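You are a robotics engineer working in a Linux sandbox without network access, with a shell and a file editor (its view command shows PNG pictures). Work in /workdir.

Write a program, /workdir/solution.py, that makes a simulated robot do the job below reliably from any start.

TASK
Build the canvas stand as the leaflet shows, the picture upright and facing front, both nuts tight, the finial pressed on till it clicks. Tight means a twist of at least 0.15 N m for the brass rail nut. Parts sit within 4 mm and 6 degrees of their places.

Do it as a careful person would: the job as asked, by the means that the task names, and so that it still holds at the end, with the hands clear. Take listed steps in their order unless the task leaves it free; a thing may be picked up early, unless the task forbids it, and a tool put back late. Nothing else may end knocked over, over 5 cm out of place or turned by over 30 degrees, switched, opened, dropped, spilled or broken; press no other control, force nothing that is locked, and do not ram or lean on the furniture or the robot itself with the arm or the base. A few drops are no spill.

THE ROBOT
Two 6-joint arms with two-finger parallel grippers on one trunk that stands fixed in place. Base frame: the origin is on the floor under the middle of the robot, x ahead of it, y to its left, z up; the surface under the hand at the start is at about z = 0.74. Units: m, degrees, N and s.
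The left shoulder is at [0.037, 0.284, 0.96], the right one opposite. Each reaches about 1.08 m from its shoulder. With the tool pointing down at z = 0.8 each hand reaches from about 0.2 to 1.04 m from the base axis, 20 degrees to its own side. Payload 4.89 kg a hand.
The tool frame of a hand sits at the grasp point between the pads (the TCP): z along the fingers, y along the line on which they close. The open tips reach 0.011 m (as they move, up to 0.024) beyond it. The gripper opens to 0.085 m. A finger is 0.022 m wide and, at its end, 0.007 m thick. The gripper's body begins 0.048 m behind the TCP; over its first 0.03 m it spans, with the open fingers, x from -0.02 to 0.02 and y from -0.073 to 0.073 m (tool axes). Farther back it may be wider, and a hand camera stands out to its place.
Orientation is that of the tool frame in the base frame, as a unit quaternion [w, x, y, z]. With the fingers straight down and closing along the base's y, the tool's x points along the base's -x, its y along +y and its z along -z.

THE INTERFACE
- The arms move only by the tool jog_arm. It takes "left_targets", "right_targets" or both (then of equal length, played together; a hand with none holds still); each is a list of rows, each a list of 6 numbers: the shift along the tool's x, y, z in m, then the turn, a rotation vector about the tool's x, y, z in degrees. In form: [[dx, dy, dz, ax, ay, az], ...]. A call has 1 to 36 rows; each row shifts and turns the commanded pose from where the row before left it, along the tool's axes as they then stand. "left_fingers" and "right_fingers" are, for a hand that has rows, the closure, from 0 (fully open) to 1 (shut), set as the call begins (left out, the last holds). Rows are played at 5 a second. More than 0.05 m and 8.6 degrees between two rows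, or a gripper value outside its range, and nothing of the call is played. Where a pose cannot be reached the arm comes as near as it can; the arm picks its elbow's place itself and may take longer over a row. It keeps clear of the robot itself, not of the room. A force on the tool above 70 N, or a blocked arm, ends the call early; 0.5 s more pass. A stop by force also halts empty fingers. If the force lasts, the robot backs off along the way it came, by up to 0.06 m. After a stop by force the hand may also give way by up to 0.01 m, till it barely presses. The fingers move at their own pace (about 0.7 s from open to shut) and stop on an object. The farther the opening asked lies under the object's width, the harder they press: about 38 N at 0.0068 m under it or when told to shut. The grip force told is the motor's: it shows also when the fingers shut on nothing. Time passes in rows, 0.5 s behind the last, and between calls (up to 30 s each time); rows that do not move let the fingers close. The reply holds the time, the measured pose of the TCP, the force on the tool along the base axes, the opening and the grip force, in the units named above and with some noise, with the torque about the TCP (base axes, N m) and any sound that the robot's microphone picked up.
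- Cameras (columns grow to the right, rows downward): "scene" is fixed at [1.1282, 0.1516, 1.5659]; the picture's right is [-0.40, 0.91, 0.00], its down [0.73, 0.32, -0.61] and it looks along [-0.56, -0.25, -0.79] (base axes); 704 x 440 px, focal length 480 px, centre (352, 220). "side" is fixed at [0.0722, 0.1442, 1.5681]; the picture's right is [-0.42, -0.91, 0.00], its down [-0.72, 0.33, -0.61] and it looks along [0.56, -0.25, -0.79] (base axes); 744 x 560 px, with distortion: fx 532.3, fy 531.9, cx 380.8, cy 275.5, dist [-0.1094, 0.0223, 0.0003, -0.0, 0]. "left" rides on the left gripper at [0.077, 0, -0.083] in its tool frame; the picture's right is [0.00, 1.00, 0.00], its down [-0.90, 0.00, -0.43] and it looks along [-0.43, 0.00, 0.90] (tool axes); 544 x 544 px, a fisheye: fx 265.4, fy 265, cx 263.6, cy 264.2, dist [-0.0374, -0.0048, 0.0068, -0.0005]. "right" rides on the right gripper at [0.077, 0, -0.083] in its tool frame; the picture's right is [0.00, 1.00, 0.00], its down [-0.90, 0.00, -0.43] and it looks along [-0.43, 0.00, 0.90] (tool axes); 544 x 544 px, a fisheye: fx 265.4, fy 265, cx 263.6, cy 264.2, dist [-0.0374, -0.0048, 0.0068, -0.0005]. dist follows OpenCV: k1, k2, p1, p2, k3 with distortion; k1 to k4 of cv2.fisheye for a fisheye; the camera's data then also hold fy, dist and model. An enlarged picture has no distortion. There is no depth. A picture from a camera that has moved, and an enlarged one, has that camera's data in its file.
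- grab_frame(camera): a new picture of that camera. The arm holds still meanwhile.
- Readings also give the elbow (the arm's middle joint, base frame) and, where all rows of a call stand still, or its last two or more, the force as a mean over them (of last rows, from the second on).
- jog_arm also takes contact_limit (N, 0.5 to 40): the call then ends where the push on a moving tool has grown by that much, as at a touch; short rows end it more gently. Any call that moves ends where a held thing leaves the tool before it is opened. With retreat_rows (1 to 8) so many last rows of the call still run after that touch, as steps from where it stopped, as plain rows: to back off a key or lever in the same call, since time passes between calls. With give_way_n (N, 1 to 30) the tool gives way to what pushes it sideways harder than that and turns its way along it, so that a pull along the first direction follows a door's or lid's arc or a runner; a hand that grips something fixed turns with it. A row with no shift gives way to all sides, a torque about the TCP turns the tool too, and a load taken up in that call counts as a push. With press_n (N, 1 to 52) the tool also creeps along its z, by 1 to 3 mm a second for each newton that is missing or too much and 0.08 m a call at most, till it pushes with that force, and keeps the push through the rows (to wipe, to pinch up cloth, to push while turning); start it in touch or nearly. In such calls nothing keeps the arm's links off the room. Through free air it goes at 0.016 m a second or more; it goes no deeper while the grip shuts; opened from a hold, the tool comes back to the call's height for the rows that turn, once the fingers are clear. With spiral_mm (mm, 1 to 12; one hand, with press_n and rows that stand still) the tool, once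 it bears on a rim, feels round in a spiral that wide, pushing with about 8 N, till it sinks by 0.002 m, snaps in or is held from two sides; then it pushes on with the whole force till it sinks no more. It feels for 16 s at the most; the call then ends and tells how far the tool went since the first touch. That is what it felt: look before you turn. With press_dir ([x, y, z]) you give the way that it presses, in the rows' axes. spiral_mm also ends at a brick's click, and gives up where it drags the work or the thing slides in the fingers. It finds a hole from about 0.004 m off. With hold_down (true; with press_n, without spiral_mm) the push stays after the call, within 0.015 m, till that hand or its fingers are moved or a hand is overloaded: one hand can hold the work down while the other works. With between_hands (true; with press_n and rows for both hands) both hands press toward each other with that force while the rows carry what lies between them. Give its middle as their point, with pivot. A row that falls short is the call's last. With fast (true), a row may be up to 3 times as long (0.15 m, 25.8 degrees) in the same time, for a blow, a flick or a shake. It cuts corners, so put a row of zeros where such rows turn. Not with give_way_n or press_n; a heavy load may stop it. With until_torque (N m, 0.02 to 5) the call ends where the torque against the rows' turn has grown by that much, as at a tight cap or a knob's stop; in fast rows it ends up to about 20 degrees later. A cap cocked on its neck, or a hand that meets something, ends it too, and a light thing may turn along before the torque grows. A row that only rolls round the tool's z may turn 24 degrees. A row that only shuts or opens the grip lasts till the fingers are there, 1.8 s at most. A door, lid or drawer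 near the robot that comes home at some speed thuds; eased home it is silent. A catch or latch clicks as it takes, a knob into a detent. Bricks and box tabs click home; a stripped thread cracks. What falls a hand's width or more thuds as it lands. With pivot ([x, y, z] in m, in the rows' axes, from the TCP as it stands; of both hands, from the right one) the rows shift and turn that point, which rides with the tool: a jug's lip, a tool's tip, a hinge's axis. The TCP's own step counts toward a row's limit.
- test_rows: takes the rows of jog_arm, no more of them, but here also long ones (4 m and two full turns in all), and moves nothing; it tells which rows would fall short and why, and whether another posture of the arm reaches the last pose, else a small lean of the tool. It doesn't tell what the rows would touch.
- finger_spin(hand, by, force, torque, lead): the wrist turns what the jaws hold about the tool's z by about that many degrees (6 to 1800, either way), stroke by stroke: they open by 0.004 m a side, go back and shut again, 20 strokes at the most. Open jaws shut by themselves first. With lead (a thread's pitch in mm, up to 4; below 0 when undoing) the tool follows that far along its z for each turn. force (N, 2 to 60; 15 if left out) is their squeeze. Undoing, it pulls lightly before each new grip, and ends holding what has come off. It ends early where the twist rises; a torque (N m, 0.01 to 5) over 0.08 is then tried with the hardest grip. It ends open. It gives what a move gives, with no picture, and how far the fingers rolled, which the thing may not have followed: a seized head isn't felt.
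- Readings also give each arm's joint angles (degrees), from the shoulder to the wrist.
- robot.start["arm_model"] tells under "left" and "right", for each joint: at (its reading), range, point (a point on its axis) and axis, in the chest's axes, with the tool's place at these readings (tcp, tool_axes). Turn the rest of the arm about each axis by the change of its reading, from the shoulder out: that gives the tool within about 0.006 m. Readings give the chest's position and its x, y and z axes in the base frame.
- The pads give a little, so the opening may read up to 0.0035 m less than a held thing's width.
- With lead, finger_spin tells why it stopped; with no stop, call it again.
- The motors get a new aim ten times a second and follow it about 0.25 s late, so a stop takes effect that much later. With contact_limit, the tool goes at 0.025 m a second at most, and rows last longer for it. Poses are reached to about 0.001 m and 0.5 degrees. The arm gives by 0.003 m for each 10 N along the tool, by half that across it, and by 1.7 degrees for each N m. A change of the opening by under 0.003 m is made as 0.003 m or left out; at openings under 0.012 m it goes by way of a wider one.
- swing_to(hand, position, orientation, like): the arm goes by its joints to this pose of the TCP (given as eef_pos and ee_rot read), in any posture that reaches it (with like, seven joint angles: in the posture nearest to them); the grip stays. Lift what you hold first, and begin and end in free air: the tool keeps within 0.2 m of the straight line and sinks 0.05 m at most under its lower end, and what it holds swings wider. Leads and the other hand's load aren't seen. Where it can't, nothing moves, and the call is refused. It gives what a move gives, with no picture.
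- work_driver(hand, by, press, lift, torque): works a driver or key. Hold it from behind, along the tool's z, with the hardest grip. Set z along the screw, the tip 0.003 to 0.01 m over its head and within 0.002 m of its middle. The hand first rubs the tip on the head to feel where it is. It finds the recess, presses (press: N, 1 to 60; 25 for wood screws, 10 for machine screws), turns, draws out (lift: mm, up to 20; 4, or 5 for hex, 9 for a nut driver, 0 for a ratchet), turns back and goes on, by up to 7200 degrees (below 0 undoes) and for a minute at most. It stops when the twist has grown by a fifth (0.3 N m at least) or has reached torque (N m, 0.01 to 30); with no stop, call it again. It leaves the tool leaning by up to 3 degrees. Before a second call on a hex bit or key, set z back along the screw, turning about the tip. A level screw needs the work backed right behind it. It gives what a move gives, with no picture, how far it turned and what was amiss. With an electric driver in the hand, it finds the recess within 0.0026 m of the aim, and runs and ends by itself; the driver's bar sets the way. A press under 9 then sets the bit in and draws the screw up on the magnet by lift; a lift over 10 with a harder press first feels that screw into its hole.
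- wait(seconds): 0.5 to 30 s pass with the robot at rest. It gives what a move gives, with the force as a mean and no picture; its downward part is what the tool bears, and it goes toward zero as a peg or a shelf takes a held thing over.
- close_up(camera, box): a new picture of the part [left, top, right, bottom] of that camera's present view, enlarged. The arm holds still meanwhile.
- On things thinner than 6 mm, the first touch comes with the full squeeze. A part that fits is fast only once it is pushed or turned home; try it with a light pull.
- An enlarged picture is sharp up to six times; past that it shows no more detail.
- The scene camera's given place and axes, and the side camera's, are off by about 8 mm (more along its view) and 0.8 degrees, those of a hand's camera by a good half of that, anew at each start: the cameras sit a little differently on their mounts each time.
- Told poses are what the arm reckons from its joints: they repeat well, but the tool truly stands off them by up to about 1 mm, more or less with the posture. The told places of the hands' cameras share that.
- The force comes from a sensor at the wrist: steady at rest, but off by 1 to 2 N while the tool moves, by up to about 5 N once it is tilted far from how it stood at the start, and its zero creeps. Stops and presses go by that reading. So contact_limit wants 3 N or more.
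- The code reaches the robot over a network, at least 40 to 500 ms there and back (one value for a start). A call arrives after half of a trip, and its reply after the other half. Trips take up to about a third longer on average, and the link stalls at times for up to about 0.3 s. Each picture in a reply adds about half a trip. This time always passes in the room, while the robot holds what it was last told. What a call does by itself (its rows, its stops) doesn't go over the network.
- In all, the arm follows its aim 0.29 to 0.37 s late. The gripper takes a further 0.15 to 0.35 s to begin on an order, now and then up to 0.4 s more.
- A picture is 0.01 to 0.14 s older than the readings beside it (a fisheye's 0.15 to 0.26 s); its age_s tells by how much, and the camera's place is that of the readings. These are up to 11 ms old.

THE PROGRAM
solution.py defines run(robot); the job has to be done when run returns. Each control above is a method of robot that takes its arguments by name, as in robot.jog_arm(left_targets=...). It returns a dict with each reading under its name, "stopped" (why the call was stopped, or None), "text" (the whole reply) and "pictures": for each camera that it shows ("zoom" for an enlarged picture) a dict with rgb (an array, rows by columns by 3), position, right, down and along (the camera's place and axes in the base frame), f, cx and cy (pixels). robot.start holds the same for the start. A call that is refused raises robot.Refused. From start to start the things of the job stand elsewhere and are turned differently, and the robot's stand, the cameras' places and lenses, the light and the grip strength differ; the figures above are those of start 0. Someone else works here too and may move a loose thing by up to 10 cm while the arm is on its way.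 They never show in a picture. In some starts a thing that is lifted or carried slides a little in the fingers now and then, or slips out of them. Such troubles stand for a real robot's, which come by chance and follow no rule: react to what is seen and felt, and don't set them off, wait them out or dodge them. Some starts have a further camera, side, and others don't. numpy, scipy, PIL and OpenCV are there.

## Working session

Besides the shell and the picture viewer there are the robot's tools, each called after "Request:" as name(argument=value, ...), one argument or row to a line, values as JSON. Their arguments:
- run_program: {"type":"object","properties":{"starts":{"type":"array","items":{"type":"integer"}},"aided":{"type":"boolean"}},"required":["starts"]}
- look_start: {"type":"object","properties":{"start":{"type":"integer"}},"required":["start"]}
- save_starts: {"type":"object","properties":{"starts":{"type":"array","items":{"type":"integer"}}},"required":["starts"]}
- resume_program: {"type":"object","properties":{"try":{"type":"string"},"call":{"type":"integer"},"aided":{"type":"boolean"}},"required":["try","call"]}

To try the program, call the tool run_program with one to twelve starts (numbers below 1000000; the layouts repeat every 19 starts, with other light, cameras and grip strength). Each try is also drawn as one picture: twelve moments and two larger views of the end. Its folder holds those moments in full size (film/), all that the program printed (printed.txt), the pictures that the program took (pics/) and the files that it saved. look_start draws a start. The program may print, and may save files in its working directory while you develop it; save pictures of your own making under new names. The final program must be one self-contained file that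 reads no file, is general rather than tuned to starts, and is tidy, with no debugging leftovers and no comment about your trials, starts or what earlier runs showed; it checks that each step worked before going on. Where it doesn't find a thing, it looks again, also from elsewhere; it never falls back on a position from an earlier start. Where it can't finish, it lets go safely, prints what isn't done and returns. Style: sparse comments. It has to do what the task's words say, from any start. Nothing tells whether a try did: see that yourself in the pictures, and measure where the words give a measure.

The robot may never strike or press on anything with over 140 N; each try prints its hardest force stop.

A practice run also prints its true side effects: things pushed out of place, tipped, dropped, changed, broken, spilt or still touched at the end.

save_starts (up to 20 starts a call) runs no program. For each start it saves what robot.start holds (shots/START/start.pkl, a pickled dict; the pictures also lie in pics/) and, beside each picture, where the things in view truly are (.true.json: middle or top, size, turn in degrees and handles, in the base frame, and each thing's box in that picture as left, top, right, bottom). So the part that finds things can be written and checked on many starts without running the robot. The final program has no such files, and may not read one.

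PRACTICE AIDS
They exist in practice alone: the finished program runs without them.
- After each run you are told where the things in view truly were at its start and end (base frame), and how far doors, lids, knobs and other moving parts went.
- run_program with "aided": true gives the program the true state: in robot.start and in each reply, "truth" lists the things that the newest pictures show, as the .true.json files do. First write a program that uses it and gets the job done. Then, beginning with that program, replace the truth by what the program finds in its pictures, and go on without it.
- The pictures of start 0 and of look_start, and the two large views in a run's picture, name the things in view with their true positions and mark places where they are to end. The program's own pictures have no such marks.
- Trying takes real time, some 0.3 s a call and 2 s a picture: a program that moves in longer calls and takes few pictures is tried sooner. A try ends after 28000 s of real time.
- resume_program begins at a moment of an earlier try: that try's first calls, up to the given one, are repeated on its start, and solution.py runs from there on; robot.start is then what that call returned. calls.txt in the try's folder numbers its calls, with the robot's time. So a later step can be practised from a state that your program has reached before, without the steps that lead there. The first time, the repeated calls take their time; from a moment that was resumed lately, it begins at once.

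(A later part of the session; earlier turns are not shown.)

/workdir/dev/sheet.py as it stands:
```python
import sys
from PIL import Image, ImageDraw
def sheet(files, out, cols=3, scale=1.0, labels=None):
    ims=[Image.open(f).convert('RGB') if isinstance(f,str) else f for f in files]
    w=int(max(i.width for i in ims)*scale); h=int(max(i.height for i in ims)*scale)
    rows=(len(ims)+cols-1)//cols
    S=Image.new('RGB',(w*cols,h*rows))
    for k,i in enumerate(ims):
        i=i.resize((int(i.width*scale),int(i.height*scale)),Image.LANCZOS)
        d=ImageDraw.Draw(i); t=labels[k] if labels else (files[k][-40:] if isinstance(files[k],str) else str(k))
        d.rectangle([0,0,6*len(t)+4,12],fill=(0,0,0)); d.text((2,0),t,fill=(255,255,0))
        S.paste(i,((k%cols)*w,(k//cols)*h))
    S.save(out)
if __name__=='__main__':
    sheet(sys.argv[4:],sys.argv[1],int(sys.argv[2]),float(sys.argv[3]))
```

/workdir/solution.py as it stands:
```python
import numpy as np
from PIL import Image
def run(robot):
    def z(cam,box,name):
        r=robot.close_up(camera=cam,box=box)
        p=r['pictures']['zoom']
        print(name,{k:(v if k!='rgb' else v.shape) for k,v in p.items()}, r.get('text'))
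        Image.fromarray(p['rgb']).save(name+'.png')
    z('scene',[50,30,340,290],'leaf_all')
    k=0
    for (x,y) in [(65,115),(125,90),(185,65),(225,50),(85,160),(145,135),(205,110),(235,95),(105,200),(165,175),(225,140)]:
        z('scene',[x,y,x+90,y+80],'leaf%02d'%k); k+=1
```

Request:
run_program(
  starts=[17],
  aided=true,
)

```text
start 17: the program ran to its end; ended at 6 s after 12 calls; force stops 0; side effects: none; picture: runs/002_start17/film.png
truly, at the start (base frame, m): easel foot middle [0.609, -0.083, 0.767], turned -4.0 degrees; easel upright middle [0.763, -0.039, 0.747], turned -178.0 degrees; ledge peg middle [0.662, 0.084, 0.758], turned -70.0 degrees; easel upright middle [0.8, -0.055, 0.747], turned -180.0 degrees; ledge peg middle [0.808, 0.103, 0.758], turned 12.0 degrees; canvas ledge middle [0.429, -0.071, 0.751], turned -96.0 degrees; easel top rail middle [0.9, -0.019, 0.747], turned 95.0 degrees; easel mast middle [0.85, -0.054, 0.746], turned 180.0 degrees; little sunset canvas middle [0.315, -0.173, 0.838], turned 90.0 degrees; canvas clamp middle [0.283, 0.072, 0.752], turned 109.0 degrees; blue dipper pot middle [0.425, 0.084, 0.765], turned 104.0 degrees; brass rail nut middle [0.62, 0.053, 0.747], turned -74.0 degrees; brass rail nut middle [0.537, 0.097, 0.747], turned -12.0 degrees; mast finial middle [0.518, 0.045, 0.752], turned 91.0 degrees; leaflet middle [0.6, -0.291, 0.873], turned -180.0 degrees; leaflet middle [0.555, -0.489, 0.873], turned 0.0 degrees
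truly, at the end (base frame, m): easel foot middle [0.609, -0.083, 0.767], turned -4.0 degrees; easel upright middle [0.763, -0.039, 0.747], turned -178.0 degrees; ledge peg middle [0.662, 0.084, 0.758], turned -70.0 degrees; easel upright middle [0.8, -0.055, 0.747], turned -180.0 degrees; ledge peg middle [0.808, 0.103, 0.758], turned 12.0 degrees; canvas ledge middle [0.429, -0.071, 0.751], turned -96.0 degrees; easel top rail middle [0.9, -0.019, 0.747], turned 95.0 degrees; easel mast middle [0.85, -0.054, 0.746], turned 180.0 degrees; little sunset canvas middle [0.315, -0.173, 0.838], turned 90.0 degrees; canvas clamp middle [0.283, 0.072, 0.752], turned 109.0 degrees; blue dipper pot middle [0.425, 0.084, 0.765], turned 104.0 degrees; brass rail nut middle [0.62, 0.053, 0.747], turned -74.0 degrees; brass rail nut middle [0.537, 0.097, 0.747], turned -12.0 degrees; mast finial middle [0.518, 0.045, 0.752], turned 91.0 degrees; leaflet middle [0.6, -0.291, 0.873], turned -180.0 degrees; leaflet middle [0.555, -0.489, 0.873], turned 0.0 degrees
and cy of its own
leaf03 {'position': array([1.1443, 0.5073, 1.3782]), 'right': array([-0.6121,  0.7908,  0.    ]), 'down': array([ 0.4742,  0.367 , -0.8003]), 'along': array([-0.6329, -0.4898, -0.5996]), 'f': 3080.7, 'cx': 803.0, 'cy': 935.0, 'age_s': 0.021, 'rgb': (440, 704, 3)} 5.50 times; it has an f, cx and cy of its own
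leaf04 {'position': array([1.1443, 0.5073, 1.3782]), 'right': array([-0.6121,  0.7908,  0.    ]), 'down': array([ 0.4742,  0.367 , -0.8003]), 'along': array([-0.6329, -0.4898, -0.5996]), 'f': 3080.7, 'cx': 1573.0, 'cy': 330.0, 'age_s': 0.037, 'rgb': (440, 704, 3)} 5.50 times; it has an f, cx and cy of its own
leaf05 {'position': array([1.1443, 0.5073, 1.3782]), 'right': array([-0.6121,  0.7908,  0.    ]), 'down': array([ 0.4742,  0.367 , -0.8003]), 'along': array([-0.6329, -0.4898, -0.5996]), 'f': 3080.7, 'cx': 1243.0, 'cy': 467.5, 'age_s': 0.042, 'rgb': (440, 704, 3)} 5.50 times; it has an f, cx and cy of its own
leaf06 {'position': array([1.1443, 0.5073, 1.3782]), 'right': array([-0.6121,  0.7908,  0.    ]), 'down': array([ 0.4742,  0.367 , -0.8003]), 'along': array([-0.6329, -0.4898, -0.5996]), 'f': 3080.7, 'cx': 913.0, 'cy': 605.0, 'age_s': 0.025, 'rgb': (440, 704, 3)} 5.50 times; it has an f, cx and cy of its own
leaf07 {'position': array([1.1443, 0.5073, 1.3782]), 'right': array([-0.6121,  0.7908,  0.    ]), 'down': array([ 0.4742,  0.367 , -0.8003]), 'along': array([-0.6329, -0.4898, -0.5996]), 'f': 3080.7, 'cx': 748.0, 'cy': 687.5, 'age_s': 0.04, 'rgb': (440, 704, 3)} 5.50 times; it has an f, cx and cy of its own
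leaf08 {'position': array([1.1443, 0.5073, 1.3782]), 'right': array([-0.6121,  0.7908,  0.    ]), 'down': array([ 0.4742,  0.367 , -0.8003]), 'along': array([-0.6329, -0.4898, -0.5996]), 'f': 3080.7, 'cx': 1463.0, 'cy': 110.0, 'age_s': 0.022, 'rgb': (440, 704, 3)} 5.50 times; it has an f, cx and cy of its own
leaf09 {'position': array([1.1443, 0.5073, 1.3782]), 'right': array([-0.6121,  0.7908,  0.    ]), 'down': array([ 0.4742,  0.367 , -0.8003]), 'along': array([-0.6329, -0.4898, -0.5996]), 'f': 3080.7, 'cx': 1133.0, 'cy': 247.5, 'age_s': 0.048, 'rgb': (440, 704, 3)} 5.50 times; it has an f, cx and cy of its own
leaf10 {'position': array([1.1443, 0.5073, 1.3782]), 'right': array([-0.6121,  0.7908,  0.    ]), 'down': array([ 0.4742,  0.367 , -0.8003]), 'along': array([-0.6329, -0.4898, -0.5996]), 'f': 3080.7, 'cx': 803.0, 'cy': 440.0, 'age_s': 0.04, 'rgb': (440, 704, 3)} 5.50 times; it has an f, cx and cy of its own
```

Request:
look_start(
  start=17,
)

```text
clock: 0.0
left_eef_pos: [0.5806, 0.1748, 1.0752]
left_ee_rot: [0.0, 0.0, 1.0, 0.0]
left_ft_force: [0.0, 0.0, 0.0]
left_wrist_torque: [0.0, 0.0, 0.0]
left_gripper_width: 0.0851
left_grasp_force: 0.2
left_joint angles: [11.8, 9.9, 0.0, 89.2, 99.0, 90.0, 11.7]
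left_elbow: [0.1298, 0.398, 1.379]
right_eef_pos: [0.6211, -0.2051, 1.0373]
right_ee_rot: [0.0, 0.0, 1.0, 0.0]
right_ft_force: [0.0, 0.0, 0.0]
right_wrist_torque: [0.0, 0.0, 0.0]
right_gripper_width: 0.0851
right_grasp_force: 0.1
right_joint angles: [8.1, 14.3, 0.0, 89.3, 103.6, 90.0, 8.1]
right_elbow: [0.1631, -0.3981, 1.3723]
chest position: [0.0001, 0.0, 0.9599]
chest axes: [[1.0, 0.0, 0.0], [0.0, 1.0, 0.0], [0.0, 0.0, 1.0]]
pictures: runs/003_start17/pics/000_scene.png, runs/003_start17/pics/000_right.png, runs/003_start17/pics/000_left.png, runs/003_start17/pics/000_side.png
```

```bash
cd /workdir; ls runs/002_start17 runs/002_start17/*/; cat runs/002_start17/calls.txt; python3 dev/sheet.py /tmp/a.png 3 0.95 runs/002_start17/leaf*.png
```

```text
runs/002_start17:
calls.txt
film
film.png
leaf00.png
leaf01.png
leaf02.png
leaf03.png
leaf04.png
leaf05.png
leaf06.png
leaf07.png
leaf08.png
leaf09.png
leaf10.png
leaf_all.png
pics
printed.txt
solution.py

runs/002_start17/film/:
00_0s.png
01_0s.png
02_0s.png
03_5s.png
04_5s.png
05_5s.png
06_5s.png
07_5s.png
08_5s.png
09_6s.png
10_6s.png
11_6s.png

runs/002_start17/pics/:
000_left.json
000_left.png
000_right.json
000_right.png
000_scene.json
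000_scene.png
000_side.json
000_side.png
001_zoom.json
001_zoom.png
002_zoom.json
002_zoom.png
003_zoom.json
003_zoom.png
004_zoom.json
004_zoom.png
005_zoom.json
005_zoom.png
006_zoom.json
006_zoom.png
007_zoom.json
007_zoom.png
008_zoom.json
008_zoom.png
009_zoom.json
009_zoom.png
010_zoom.json
010_zoom.png
012_zoom.json
012_zoom.png
013_zoom.json
013_zoom.png
1 0.2 s close_up
2 0.8 s close_up
3 1.3 s close_up
4 1.9 s close_up
5 2.4 s close_up
6 2.9 s close_up
7 3.5 s close_up
8 4.0 s close_up
9 4.6 s close_up
10 5.1 s close_up
11 5.7 s close_up
12 6.2 s close_up
```

View /tmp/a.png

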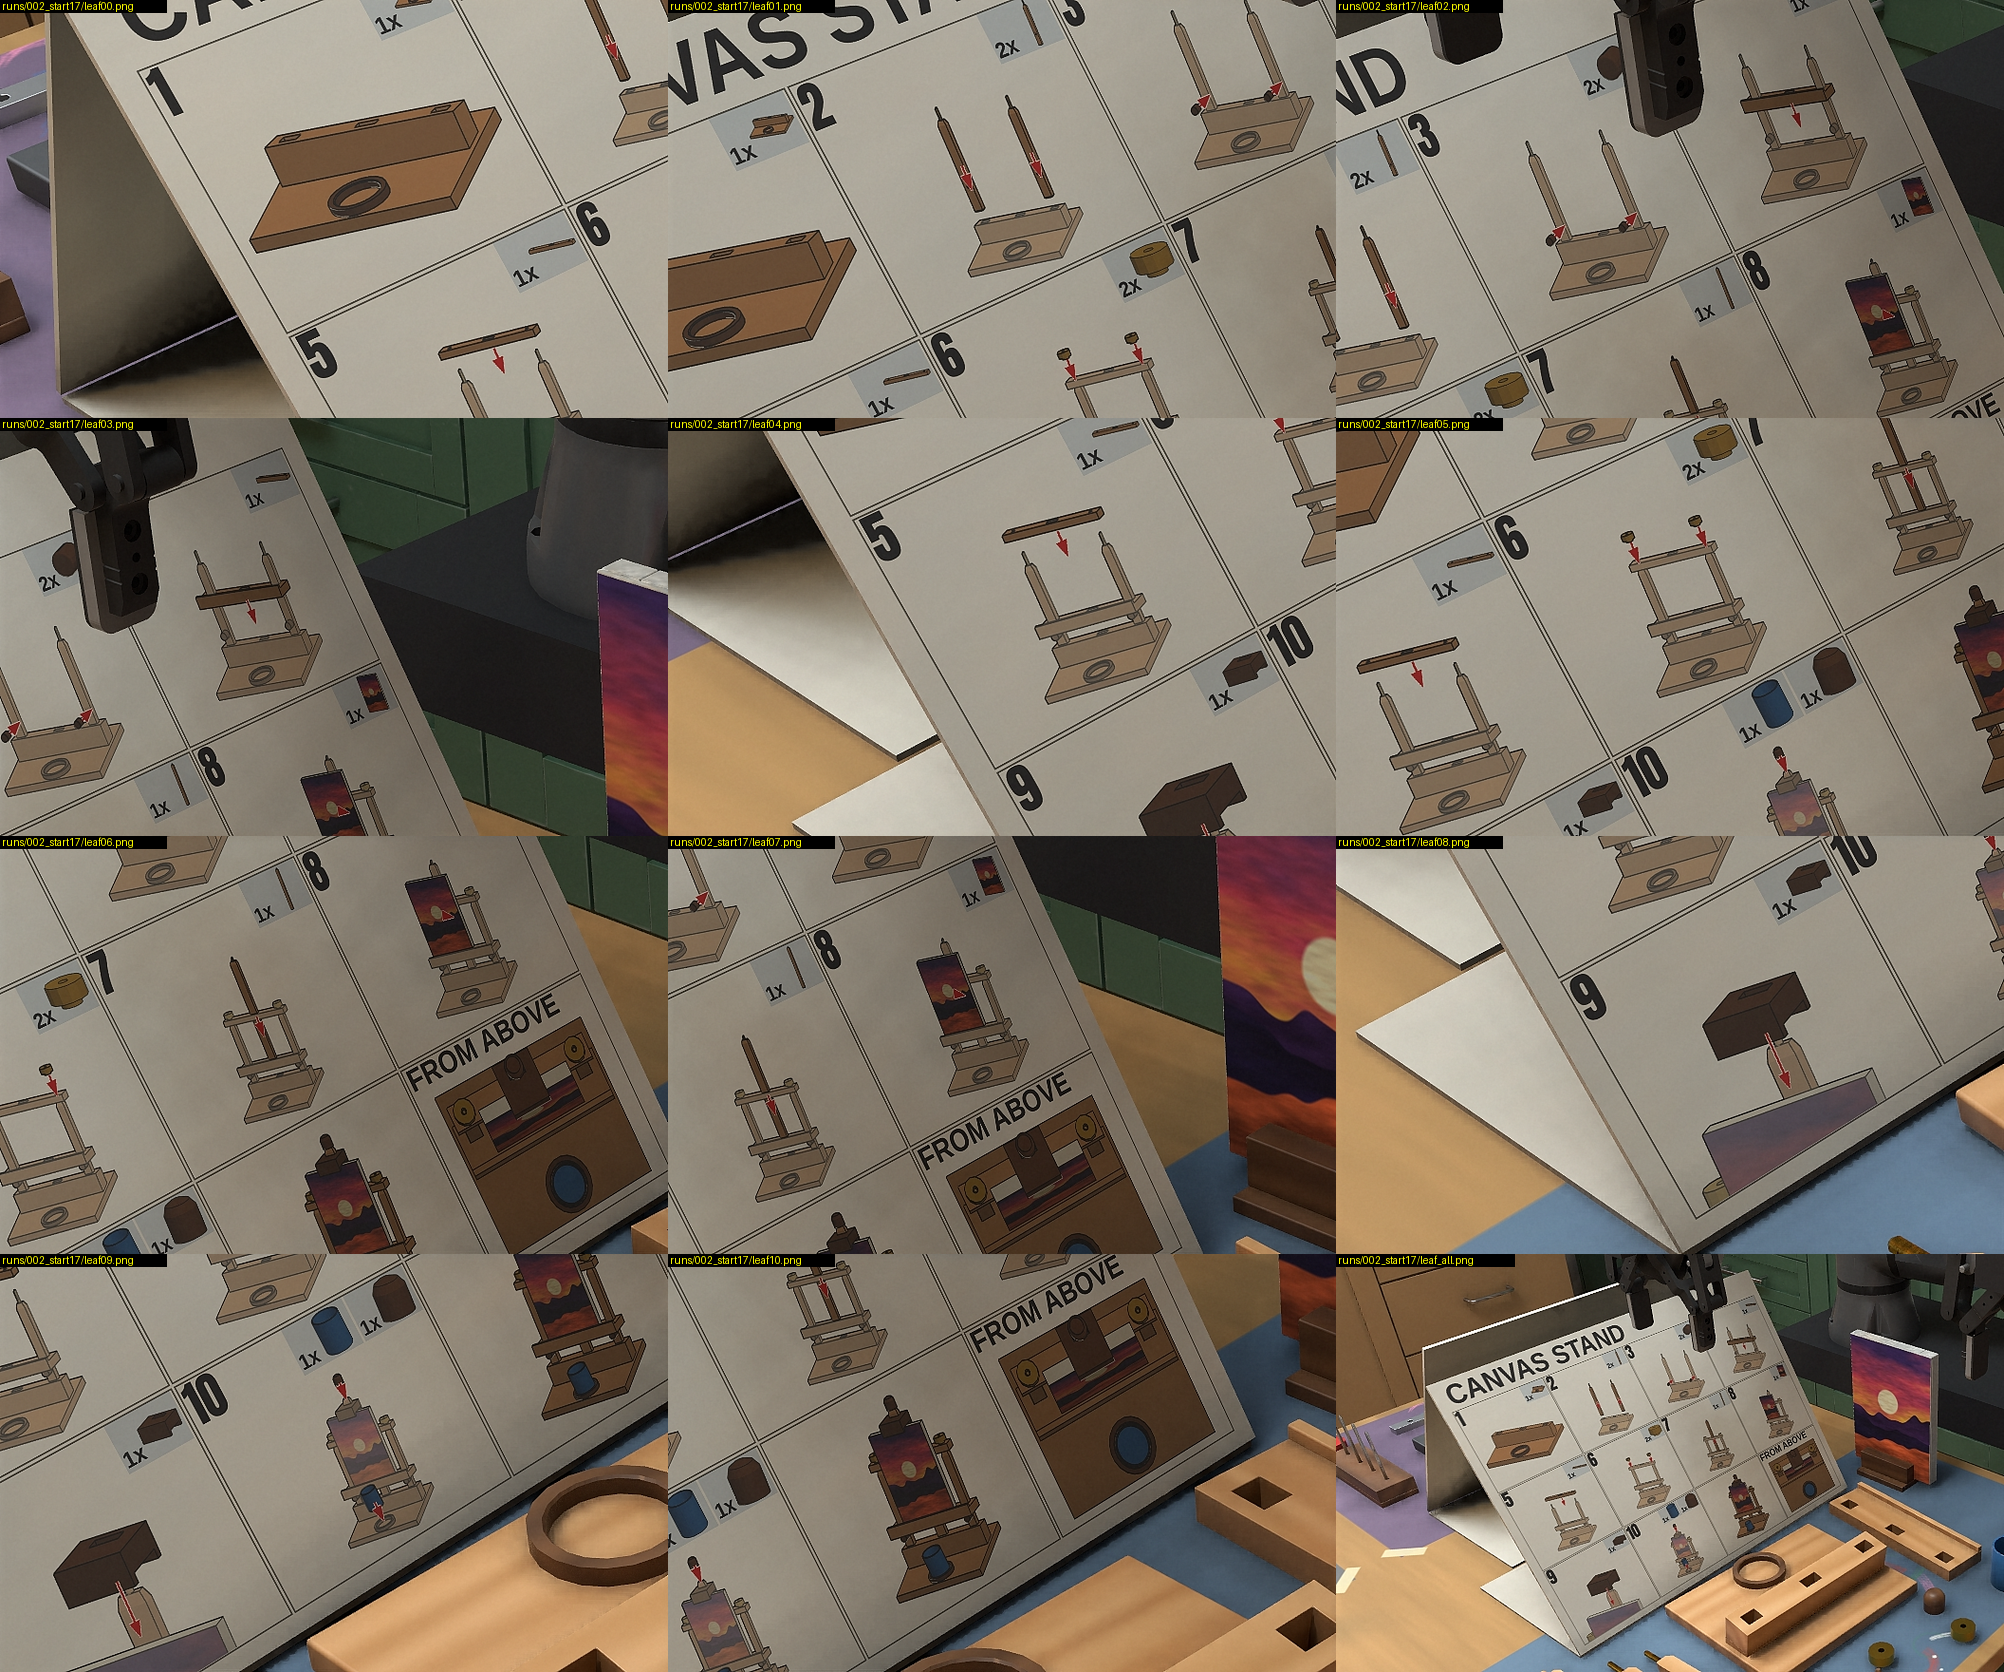

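View /workdir/runs/002_start17/film.png

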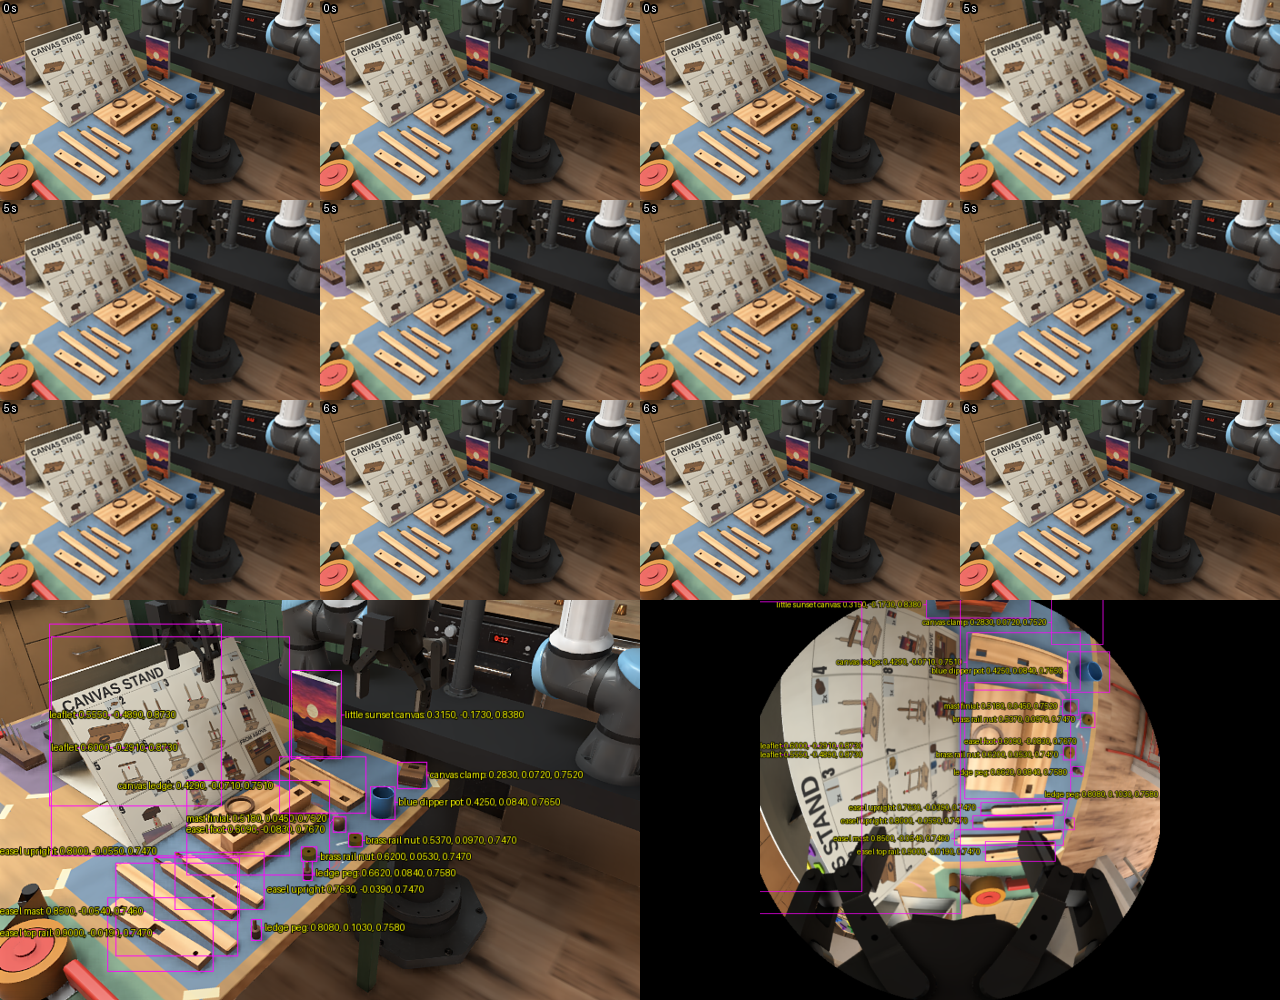

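```bash
cd /workdir; cat > dev/lib0.py <<'E'
import numpy as np, pickle, cv2
from PIL import Image
from scipy.spatial.transform import Rotation as Rot
def q2R(q): return Rot.from_quat([q[1],q[2],q[3],q[0]]).as_matrix()
def R2q(R):
    q=Rot.from_matrix(R).as_quat(); return [float(q[3]),float(q[0]),float(q[1]),float(q[2])]
def rv(v): return Rot.from_rotvec(np.radians(v)).as_matrix()
def Rx(a): return rv([a,0,0])
def Ry(a): return rv([0,a,0])
def Rz(a): return rv([0,0,a])
DOWN=np.diag([-1.,1,-1])
CAMP=np.array([0.077,0,-0.083]); CAMR=np.array([[0,1,0],[-0.9026,0,-0.4304],[-0.4304,0,0.9026]]).T
def project(p,X):
    X=np.atleast_2d(X)-p['position']; x=X@p['right']; y=X@p['down']; z=X@p['along']
    if p.get('model')=='fisheye':
        r=np.hypot(x,y)+1e-12; th=np.arctan2(r,z); k=p['dist']
        td=th*(1+k[0]*th**2+k[1]*th**4+k[2]*th**6+k[3]*th**8); u=x/r*td; v=y/r*td
    else:
        u=x/z; v=y/z
        if p.get('model')=='radial':
            k=p['dist']; r2=u*u+v*v; s=1+k[0]*r2+k[1]*r2*r2+k[4]*r2**3
            u,v=u*s+2*k[2]*u*v+k[3]*(r2+2*u*u), v*s+k[2]*(r2+2*v*v)+2*k[3]*u*v
    return np.c_[p['cx']+p['f']*u,p['cy']+p.get('fy',p['f'])*v]
class B:
    def __init__(s,robot):
        s.r=robot; s.last=robot.start; s.cams=dict(robot.start.get('pictures',{})); s.saved={}
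    def pose(s,h): return np.array(s.last[h+'_eef_pos']),q2R(s.last[h+'_ee_rot'])
    def call(s,name,**k):
        r=getattr(s.r,name)(**k)
        if 'left_eef_pos' in r: s.last=r
        return r
    def rows(s,p0,R0,p1,R1,step=0.04,ang=8):
        w=Rot.from_matrix(R0.T@R1).as_rotvec(); n=int(max(1,np.ceil(np.linalg.norm(p1-p0)/step),np.ceil(np.degrees(np.linalg.norm(w))/ang)))
        out=[]
        for i in range(n):
            R=R0@Rot.from_rotvec(w*i/n).as_matrix()
            out.append([float(x) for x in np.r_[R.T@(p1-p0)/n,np.degrees(w/n)]])
        return out
    def go(s,h,p,R=None,step=0.04,ang=8,fing=None,**k):
        p0,R0=s.pose(h); p=np.array(p,float)
        if R is None: R=R0
        rows=s.rows(p0,R0,p,R,step,ang)
        if fing is not None: k[h+'_fingers']=fing
        for i in range(0,len(rows),36):
            r=s.call('jog_arm',**{h+'_targets':rows[i:i+36]},**k)
            if r['stopped']: break
        p1,R1=s.pose(h)
        print('go',h,np.round(p,4),'err',np.round((p1-p)*1000,1),np.round(Rot.from_matrix(R1@R.T).as_rotvec(degrees=True),2),r['stopped'],r[h+'_joint angles'],r[h+'_ft_force'],r['clock'],list(r.get('pictures',{})))
        return r
    def aim(s,h,target,d,R):
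        C=R@CAMR; c=np.array(target)-C[:,2]*d
        return s.go(h,c-R@CAMP,R)
    def zoom(s,h,target,half,name):
        p,R=s.pose(h); C=R@CAMR
        cam=dict(position=p+R@CAMP,right=C[:,0],down=C[:,1],along=C[:,2],f=265.4,cx=263.6,cy=264.2,model='fisheye',dist=[-0.0374,-0.0048,0.0068,-0.0005])
        u,v=project(cam,np.array(target))[0]
        r=s.call('close_up',camera=h,box=[int(u-half),int(v-half),int(u+half),int(v+half)])
        z=r['pictures']['zoom']; Image.fromarray(z['rgb']).save(name+'.png')
        z=dict(z); z['tcp']=(p,R); z['truth']=r.get('truth'); s.saved[name]=z
        print(name,r['text'],{k:v for k,v in z.items() if k in('position','along','right','f','cx','cy')})
        return z
    def dump(s): pickle.dump(s.saved,open('saved.pkl','wb'))
E
cat dev/lib0.py > solution.py; cat >> solution.py <<'E'
def run(robot):
    b=B(robot)
    print(robot.start['truth'])
    r=b.go('right',[0.35,-0.45,1.2],DOWN)
    print(r['text'])
    R=Rz(-90)@DOWN@Ry(-35)
    print(R)
    b.go('left',[0.6,0.1,1.05],Rz(-90)@DOWN)
    for k,(x,y,z) in enumerate([(0.55,-0.405,0.945),(0.45,-0.405,0.945),(0.55,-0.365,0.87),(0.45,-0.365,0.87),(0.75,-0.32,0.79),(0.55,-0.32,0.79),(0.45,-0.32,0.79)]):
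        R=Rz(-90)@Ry(-20)@DOWN
        b.aim('left',[x,y,z],0.33,R)
        b.zoom('left',[x,y,z],50,'leaf%d'%k)
    r=b.call('grab_frame',camera='left')
    print(r['text'], r.keys())
    b.dump()
E
```

```text
(no output)
```

Request:
run_program(
  starts=[0],
  aided=true,
)

```text
start 0: the program ran to its end; ended at 21 s after 17 calls; force stops 0; side effects: none; picture: runs/004_start0/film.png
truly, at the start (base frame, m): easel foot middle [0.594, -0.184, 0.767], turned -178.0 degrees; easel upright middle [0.741, -0.134, 0.747], turned 175.0 degrees; ledge peg middle [0.665, -0.021, 0.758], turned 99.0 degrees; easel upright middle [0.795, -0.171, 0.747], turned -176.0 degrees; ledge peg middle [0.49, 0.024, 0.758], turned 22.0 degrees; canvas ledge middle [0.406, -0.16, 0.751], turned -90.0 degrees; easel top rail middle [0.915, -0.095, 0.747], turned 84.0 degrees; easel mast middle [0.839, -0.168, 0.746], turned 180.0 degrees; little sunset canvas middle [0.31, -0.187, 0.838], turned 65.0 degrees; canvas clamp middle [0.299, -0.039, 0.752], turned -119.0 degrees; blue dipper pot middle [0.404, -0.01, 0.765], turned -62.0 degrees; brass rail nut middle [0.626, -0.018, 0.747], turned -102.0 degrees; brass rail nut middle [0.55, -0.034, 0.747], turned 113.0 degrees; mast finial middle [0.47, -0.05, 0.752], turned -63.0 degrees; leaflet middle [0.6, -0.39, 0.873], turned -180.0 degrees; slotted canvas block middle [0.31, -0.187, 0.756], turned -115.0 degrees
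truly, at the end (base frame, m): easel foot middle [0.594, -0.184, 0.767], turned -178.0 degrees; easel upright middle [0.741, -0.134, 0.747], turned 175.0 degrees; ledge peg middle [0.665, -0.021, 0.758], turned 99.0 degrees; easel upright middle [0.795, -0.171, 0.747], turned -176.0 degrees; ledge peg middle [0.49, 0.024, 0.758], turned 22.0 degrees; canvas ledge middle [0.406, -0.16, 0.751], turned -90.0 degrees; easel top rail middle [0.915, -0.095, 0.747], turned 84.0 degrees; easel mast middle [0.839, -0.168, 0.746], turned 180.0 degrees; little sunset canvas middle [0.31, -0.187, 0.838], turned 65.0 degrees; canvas clamp middle [0.299, -0.039, 0.752], turned -119.0 degrees; blue dipper pot middle [0.404, -0.01, 0.765], turned -62.0 degrees; brass rail nut middle [0.626, -0.018, 0.747], turned -102.0 degrees; brass rail nut middle [0.55, -0.034, 0.747], turned 113.0 degrees; mast finial middle [0.47, -0.05, 0.752], turned -63.0 degrees; slotted canvas block middle [0.31, -0.187, 0.756], turned -115.0 degrees; leaflet middle [0.6, -0.39, 0.873], turned -180.0 degrees
  1.1791]), 'right': array([ 1.    , -0.0014, -0.0032]), 'along': array([-0.0033, -0.7137, -0.7004]), 'f': 1403.7, 'cx': 269.3, 'cy': 284.4}
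go left [ 0.45   -0.2704  1.1247] err [-0.1  0.3 -1. ] [-0.2 -0.  -0. ] None [46.6, 31.2, 0.0, 58.7, 104.8, 76.3, -41.6] [2.2, -1.5, -1.7] 9.9 []
leaf1 5.29 times; it has an f, cx and cy of its own {'position': array([ 0.4495, -0.1688,  1.1759]), 'right': array([ 1.    , -0.001 , -0.0022]), 'along': array([-0.0022, -0.7151, -0.699 ]), 'f': 1403.7, 'cx': 275.4, 'cy': 272.9}
go left [ 0.55   -0.2304  1.0497] err [-0.2  0.   0.5] [-0.2   0.16 -0.03] None [38.8, 36.2, 0.0, 60.8, 109.8, 74.3, -49.5] [0.5, -1.8, -0.7] 11.9 []
leaf2 5.29 times; it has an f, cx and cy of its own {'position': array([ 0.5502, -0.1291,  1.1017]), 'right': array([ 1.    , -0.0019, -0.0043]), 'along': array([-0.0043, -0.715 , -0.6991]), 'f': 1403.7, 'cx': 269.7, 'cy': 278.6}
go left [ 0.45   -0.2304  1.0497] err [ 0.5  0.1 -0.5] [-0.2 -0.  -0. ] None [44.2, 27.4, 0.0, 75.2, 117.0, 75.7, -44.0] [1.2, -1.7, -1.5] 13.7 []
leaf3 5.29 times; it has an f, cx and cy of its own {'position': array([ 0.4503, -0.1293,  1.101 ]), 'right': array([ 1.    , -0.001 , -0.0021]), 'along': array([-0.0022, -0.7154, -0.6987]), 'f': 1403.7, 'cx': 275.1, 'cy': 278.6}
go left [ 0.75   -0.1854  0.9697] err [-0.6 -0.4  1.2] [ 0.21 -0.12 -0.23] None [28.3, 59.1, 0.0, 30.4, 99.3, 72.7, -60.3] [0.7, -0.9, 0.1] 16.5 []
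leaf4 5.29 times; it has an f, cx and cy of its own {'position': array([ 0.7496, -0.085 ,  1.0226]), 'right': array([ 1.    , -0.0023,  0.0014]), 'along': array([-6.000e-04, -7.102e-01, -7.040e-01]), 'f': 1403.7, 'cx': 269.7, 'cy': 278.6}
go left [ 0.55   -0.1854  0.9697] err [-0.1 -0.4 -0.3] [ 0.22 -0.08  0.01] None [36.1, 34.1, 0.0, 76.1, 122.4, 74.2, -52.1] [1.6, -1.9, -1.0] 18.7 []
leaf5 5.29 times; it has an f, cx and cy of its own {'position': array([ 0.55  , -0.0845,  1.0219]), 'right': array([ 1.0e+00,  4.0e-04, -1.3e-03]), 'along': array([-7.000e-04, -7.104e-01, -7.038e-01]), 'f': 1403.7, 'cx': 275.4, 'cy': 272.9}
go left [ 0.45   -0.1854  0.9697] err [ 0.  -0.2 -0.1] [-0.03  0.01  0.08] None [41.4, 26.1, 0.0, 89.3, 128.9, 75.1, -46.7] [1.3, -1.8, -0.7] 20.4 []
leaf6 5.29 times; it has an f, cx and cy of its own {'position': array([ 0.45  , -0.0841,  1.0211]), 'right': array([ 1.    ,  0.0019, -0.0039]), 'along': array([-0.0015, -0.7142, -0.6999]), 'f': 1403.7, 'cx': 275.4, 'cy': 272.9}
taken dict_keys(['stopped', 'text', 'taken', 'truth', 'pictures'])
```

```bash
cd /workdir; d=$(ls -d runs/* | tail -1); cut -c1-400 $d/printed.txt; python3 dev/sheet.py /tmp/a.png 4 0.9 $d/leaf*.png; ls $d/pics
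```

```text
[{'name': 'easel foot', 'centre': [0.594, -0.184, 0.767], 'size': [0.216, 0.18, 0.054], 'yaw': -178.0, 'tilt': 0, 'foot_top_z': [0.74, 0.794]}, {'name': 'easel upright', 'centre': [0.741, -0.134, 0.747], 'size': [0.018, 0.014, 0.21], 'yaw': 175.0, 'tilt': 90, 'foot_top_z': [0.74, 0.754]}, {'name': 'ledge peg', 'centre': [0.665, -0.021, 0.758], 'size': [0.015, 0.015, 0.037], 'yaw': 99.0, 'tilt': 0,
go right [ 0.35 -0.45  1.2 ] err [ 0.3 -0.8 -0.4] [ 0.   -0.23  0.  ] None [-33.4, -30.6, 0.0, 103.5, 73.1, 89.9, -33.5] [-0.2, 0.3, 0.4] 2.2 []
clock: 2.2
left_eef_pos: [0.6321, 0.1875, 1.0527]
left_ee_rot: [0.001, 0.0, 1.0, 0.0]
left_ft_force: [0.5, 0.2, -0.2]
left_wrist_torque: [-0.01, 0.08, 0.0]
left_gripper_width: 0.085
left_grasp_force: 0.1
left_joint angles: [9.6, 16.1, 0.0, 84.8, 100.9, 90.0, 9.6]
left_elbow: [0.175, 0.394, 1.3679]
right_eef_pos: [0.3503, -0.4508, 1.1996]
right_ee_rot: [0.002, 0.0, 1.0, 0.0]
right_ft_force: [-0.2, 0.3, 0.4]
right_wrist_torque: [-0.05, -0.01, -0.03]
right_gripper_width: 0.085
right_grasp_force: 0.2
right_joint angles: [-33.4, -30.6, 0.0, 103.5, 73.1, 89.9, -33.5]
right_elbow: [-0.117, -0.2949, 1.326]
right joints allow a turn about the tool's z of: [200.0, -140.0]
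chest position: [-0.0, 0.0, 0.9602]
chest axes: [[1.0, 0.0, 0.0], [0.0, 1.0, 0.0], [0.0, 0.0, 1.0]]
[[-1.81888292e-16  1.00000000e+00  1.27359553e-16]
 [ 8.19152044e-01  2.22044605e-16 -5.73576436e-01]
 [-5.73576436e-01  0.00000000e+00 -8.19152044e-01]]
go left [0.6  0.1  1.05] err [ 0.1  0.  -0.1] [0.32 0.   0.16] None [18.4, 17.6, 0.0, 83.1, 100.6, 90.3, -71.5] [0.3, 0.6, 0.4] 5.4 []
go left [ 0.55   -0.2704  1.1247] err [-1.1  0.5  2.9] [ 0.04  0.08 -0.01] None [41.2, 41.7, 0.0, 40.3, 95.4, 75.0, -47.0] [0.5, -1.3, -1.5] 8.2 []
leaf0 5.29 times; it has an f, cx and cy of its own {'position': array([ 0.5492, -0.1688,  1.1791]), 'right': array([ 1.    , -0.0014, -0.0032]), 'along': array([-0.0033, -0.7137, -0.7004]), 'f': 1403.7, 'cx': 269.3, 'cy': 284.4}
go left [ 0.45   -0.2704  1.1247] err [-0.1  0.3 -1. ] [-0.2 -0.  -0. ] None [46.6, 31.2, 0.0, 58.7, 104.8, 76.3, -41.6] [2.2, -1.5, -1.7] 9.9 []
leaf1 5.29 times; it has an f, cx and cy of its own {'position': array([ 0.4495, -0.1688,  1.1759]), 'right': array([ 1.    , -0.001 , -0.0022]), 'along': array([-0.0022, -0.7151, -0.699 ]), 'f': 1403.7, 'cx': 275.4, 'cy': 272.9}
go left [ 0.55   -0.2304  1.0497] err [-0.2  0.   0.5] [-0.2   0.16 -0.03] None [38.8, 36.2, 0.0, 60.8, 109.8, 74.3, -49.5] [0.5, -1.8, -0.7] 11.9 []
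leaf2 5.29 times; it has an f, cx and cy of its own {'position': array([ 0.5502, -0.1291,  1.1017]), 'right': array([ 1.    , -0.0019, -0.0043]), 'along': array([-0.0043, -0.715 , -0.6991]), 'f': 1403.7, 'cx': 269.7, 'cy': 278.6}
go left [ 0.45   -0.2304  1.0497] err [ 0.5  0.1 -0.5] [-0.2 -0.  -0. ] None [44.2, 27.4, 0.0, 75.2, 117.0, 75.7, -44.0] [1.2, -1.7, -1.5] 13.7 []
leaf3 5.29 times; it has an f, cx and cy of its own {'position': array([ 0.4503, -0.1293,  1.101 ]), 'right': array([ 1.    , -0.001 , -0.0021]), 'along': array([-0.0022, -0.7154, -0.6987]), 'f': 1403.7, 'cx': 275.1, 'cy': 278.6}
go left [ 0.75   -0.1854  0.9697] err [-0.6 -0.4  1.2] [ 0.21 -0.12 -0.23] None [28.3, 59.1, 0.0, 30.4, 99.3, 72.7, -60.3] [0.7, -0.9, 0.1] 16.5 []
leaf4 5.29 times; it has an f, cx and cy of its own {'position': array([ 0.7496, -0.085 ,  1.0226]), 'right': array([ 1.    , -0.0023,  0.0014]), 'along': array([-6.000e-04, -7.102e-01, -7.040e-01]), 'f': 1403.7, 'cx': 269.7, 'cy': 278.6}
go left [ 0.55   -0.1854  0.9697] err [-0.1 -0.4 -0.3] [ 0.22 -0.08  0.01] None [36.1, 34.1, 0.0, 76.1, 122.4, 74.2, -52.1] [1.6, -1.9, -1.0] 18.7 []
leaf5 5.29 times; it has an f, cx and cy of its own {'position': array([ 0.55  , -0.0845,  1.0219]), 'right': array([ 1.0e+00,  4.0e-04, -1.3e-03]), 'along': array([-7.000e-04, -7.104e-01, -7.038e-01]), 'f': 1403.7, 'cx': 275.4, 'cy': 272.9}
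go left [ 0.45   -0.1854  0.9697] err [ 0.  -0.2 -0.1] [-0.03  0.01  0.08] None [41.4, 26.1, 0.0, 89.3, 128.9, 75.1, -46.7] [1.3, -1.8, -0.7] 20.4 []
leaf6 5.29 times; it has an f, cx and cy of its own {'position': array([ 0.45  , -0.0841,  1.0211]), 'right': array([ 1.    ,  0.0019, -0.0039]), 'along': array([-0.0015, -0.7142, -0.6999]), 'f': 1403.7, 'cx': 275.4, 'cy': 272.9}
taken dict_keys(['stopped', 'text', 'taken', 'truth', 'pictures'])
000_left.json
000_left.png
000_right.json
000_right.png
000_scene.json
000_scene.png
000_side.json
000_side.png
005_zoom.json
005_zoom.png
007_zoom.json
007_zoom.png
010_zoom.json
010_zoom.png
012_zoom.json
012_zoom.png
014_zoom.json
014_zoom.png
017_zoom.json
017_zoom.png
019_zoom.json
019_zoom.png
020_left.json
020_left.png
```

View /tmp/a.png

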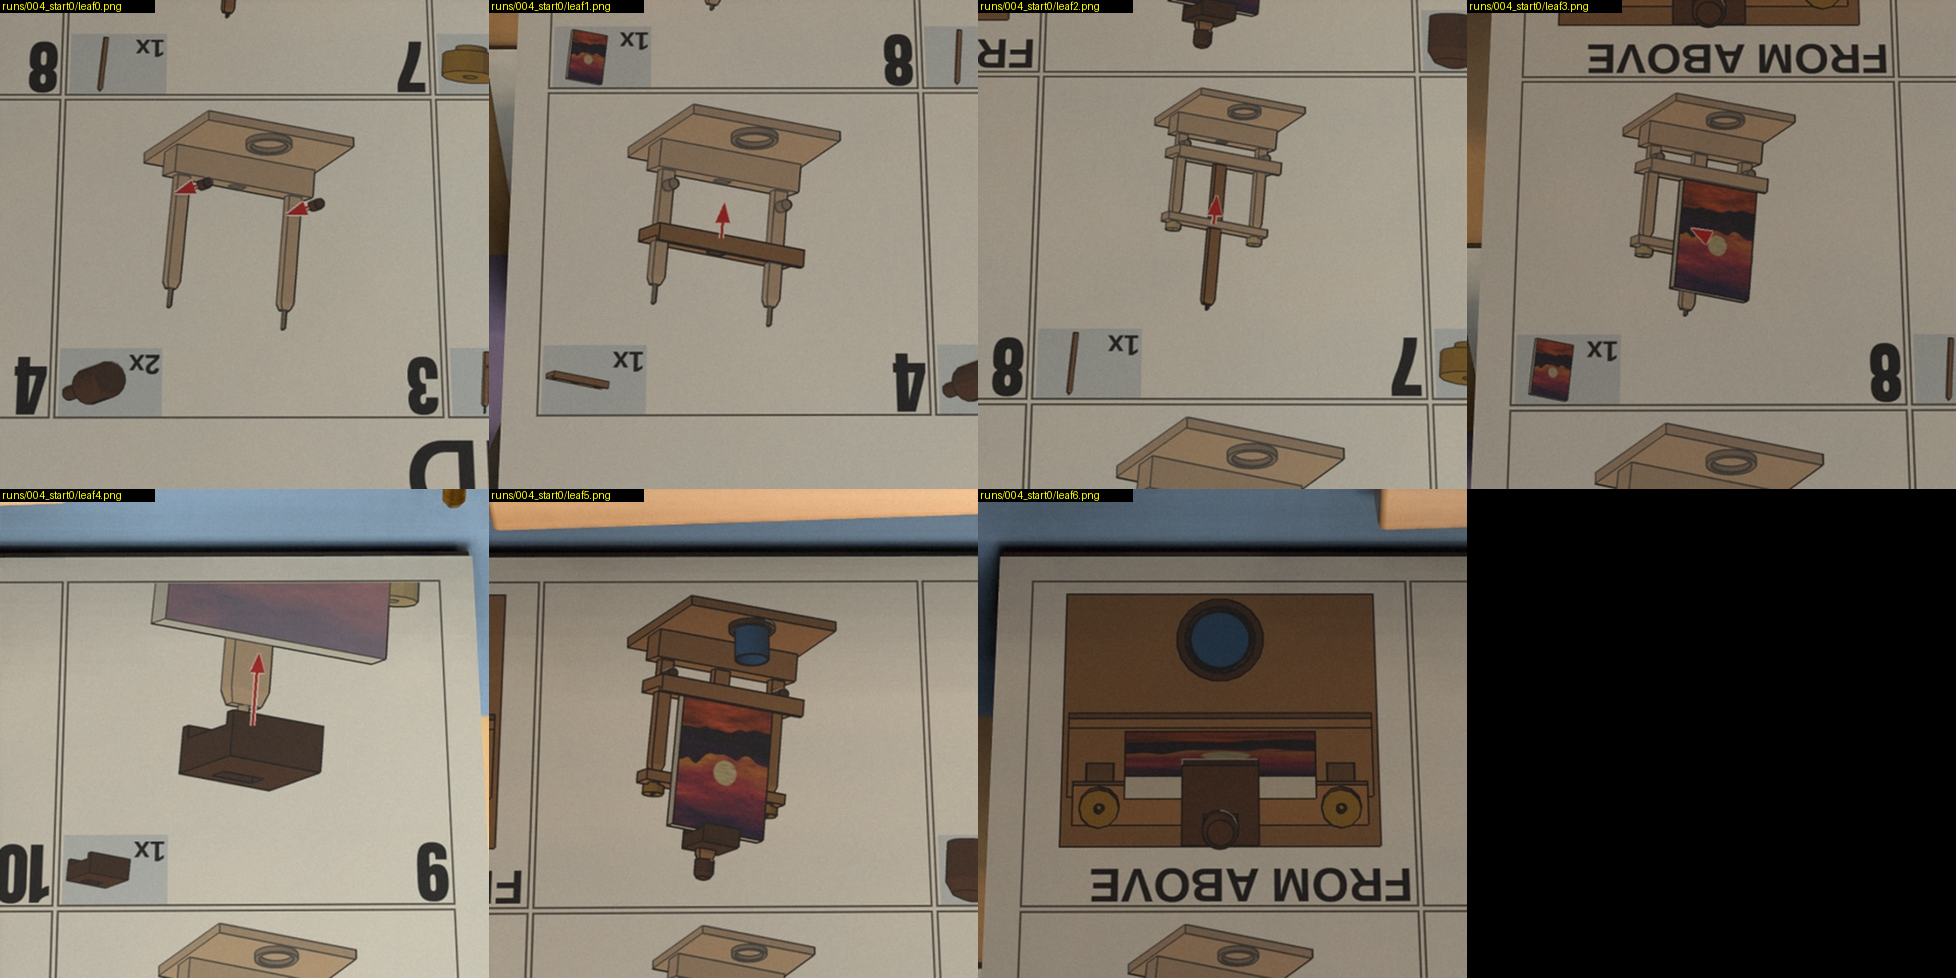

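```bash
cd /workdir; sed -i 's/        print(name,r\[.text.\].*$/        pass/' dev/lib0.py; cat dev/lib0.py > solution.py; cat >> solution.py <<'E'
def run(robot):
    b=B(robot)
    T=robot.start['truth']
    r=b.go('right',[0.35,-0.5,1.2],DOWN)
    TOP=Ry(25.5)@DOWN
    def view(yaw,el): return Rz(yaw)@Ry(25.5-el)@DOWN
    b.go('left',[0.6,0.0,1.05],TOP)
    def shot(name,t,d,yaw,el,half):
        b.aim('left',t,d,view(yaw,el)); b.zoom('left',t,half,name)
    shot('foot_top',[0.594,-0.184,0.77],0.30,0,0,110)
    shot('bars_top',[0.82,-0.15,0.75],0.30,0,0,140)
    shot('up_a',[0.768,-0.09,0.75],0.2,0,0,70)
    shot('up_b',[0.79,-0.25,0.75],0.22,0,0,80)
    shot('rail',[0.915,-0.095,0.75],0.24,0,20,120)
    shot('nut_top',[0.645,-0.02,0.75],0.17,0,0,55)
    shot('ledge_top',[0.406,-0.16,0.76],0.32,0,0,100)
    shot('clamp_top',[0.299,-0.039,0.76],0.2,0,0,55)
    shot('fin_top',[0.45,-0.02,0.76],0.2,0,0,90)
    b.go('left',[0.5,0.1,1.0],view(-90,30))
    shot('clamp_s',[0.299,-0.039,0.755],0.2,-90,60,55)
    shot('ledge_s',[0.406,-0.1,0.755],0.3,-70,55,46)
    shot('fin_s',[0.47,-0.02,0.755],0.22,-90,65,60)
    shot('nut_s',[0.645,-0.02,0.755],0.17,-90,70,55)
    shot('foot_s',[0.594,-0.184,0.77],0.3,-90,50,110)
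    shot('canvas_s',[0.31,-0.187,0.83],0.33,-110,50,90)
    shot('bars_s',[0.79,-0.04,0.75],0.2,-90,55,90)
    b.go('left',[0.6,0.0,1.05],view(-45,20))
    shot('foot_s2',[0.594,-0.2,0.77],0.3,-20,45,110)
    shot('up_s2',[0.79,-0.26,0.75],0.2,-30,40,80)
    b.dump()
E
```

```text
(no output)
```

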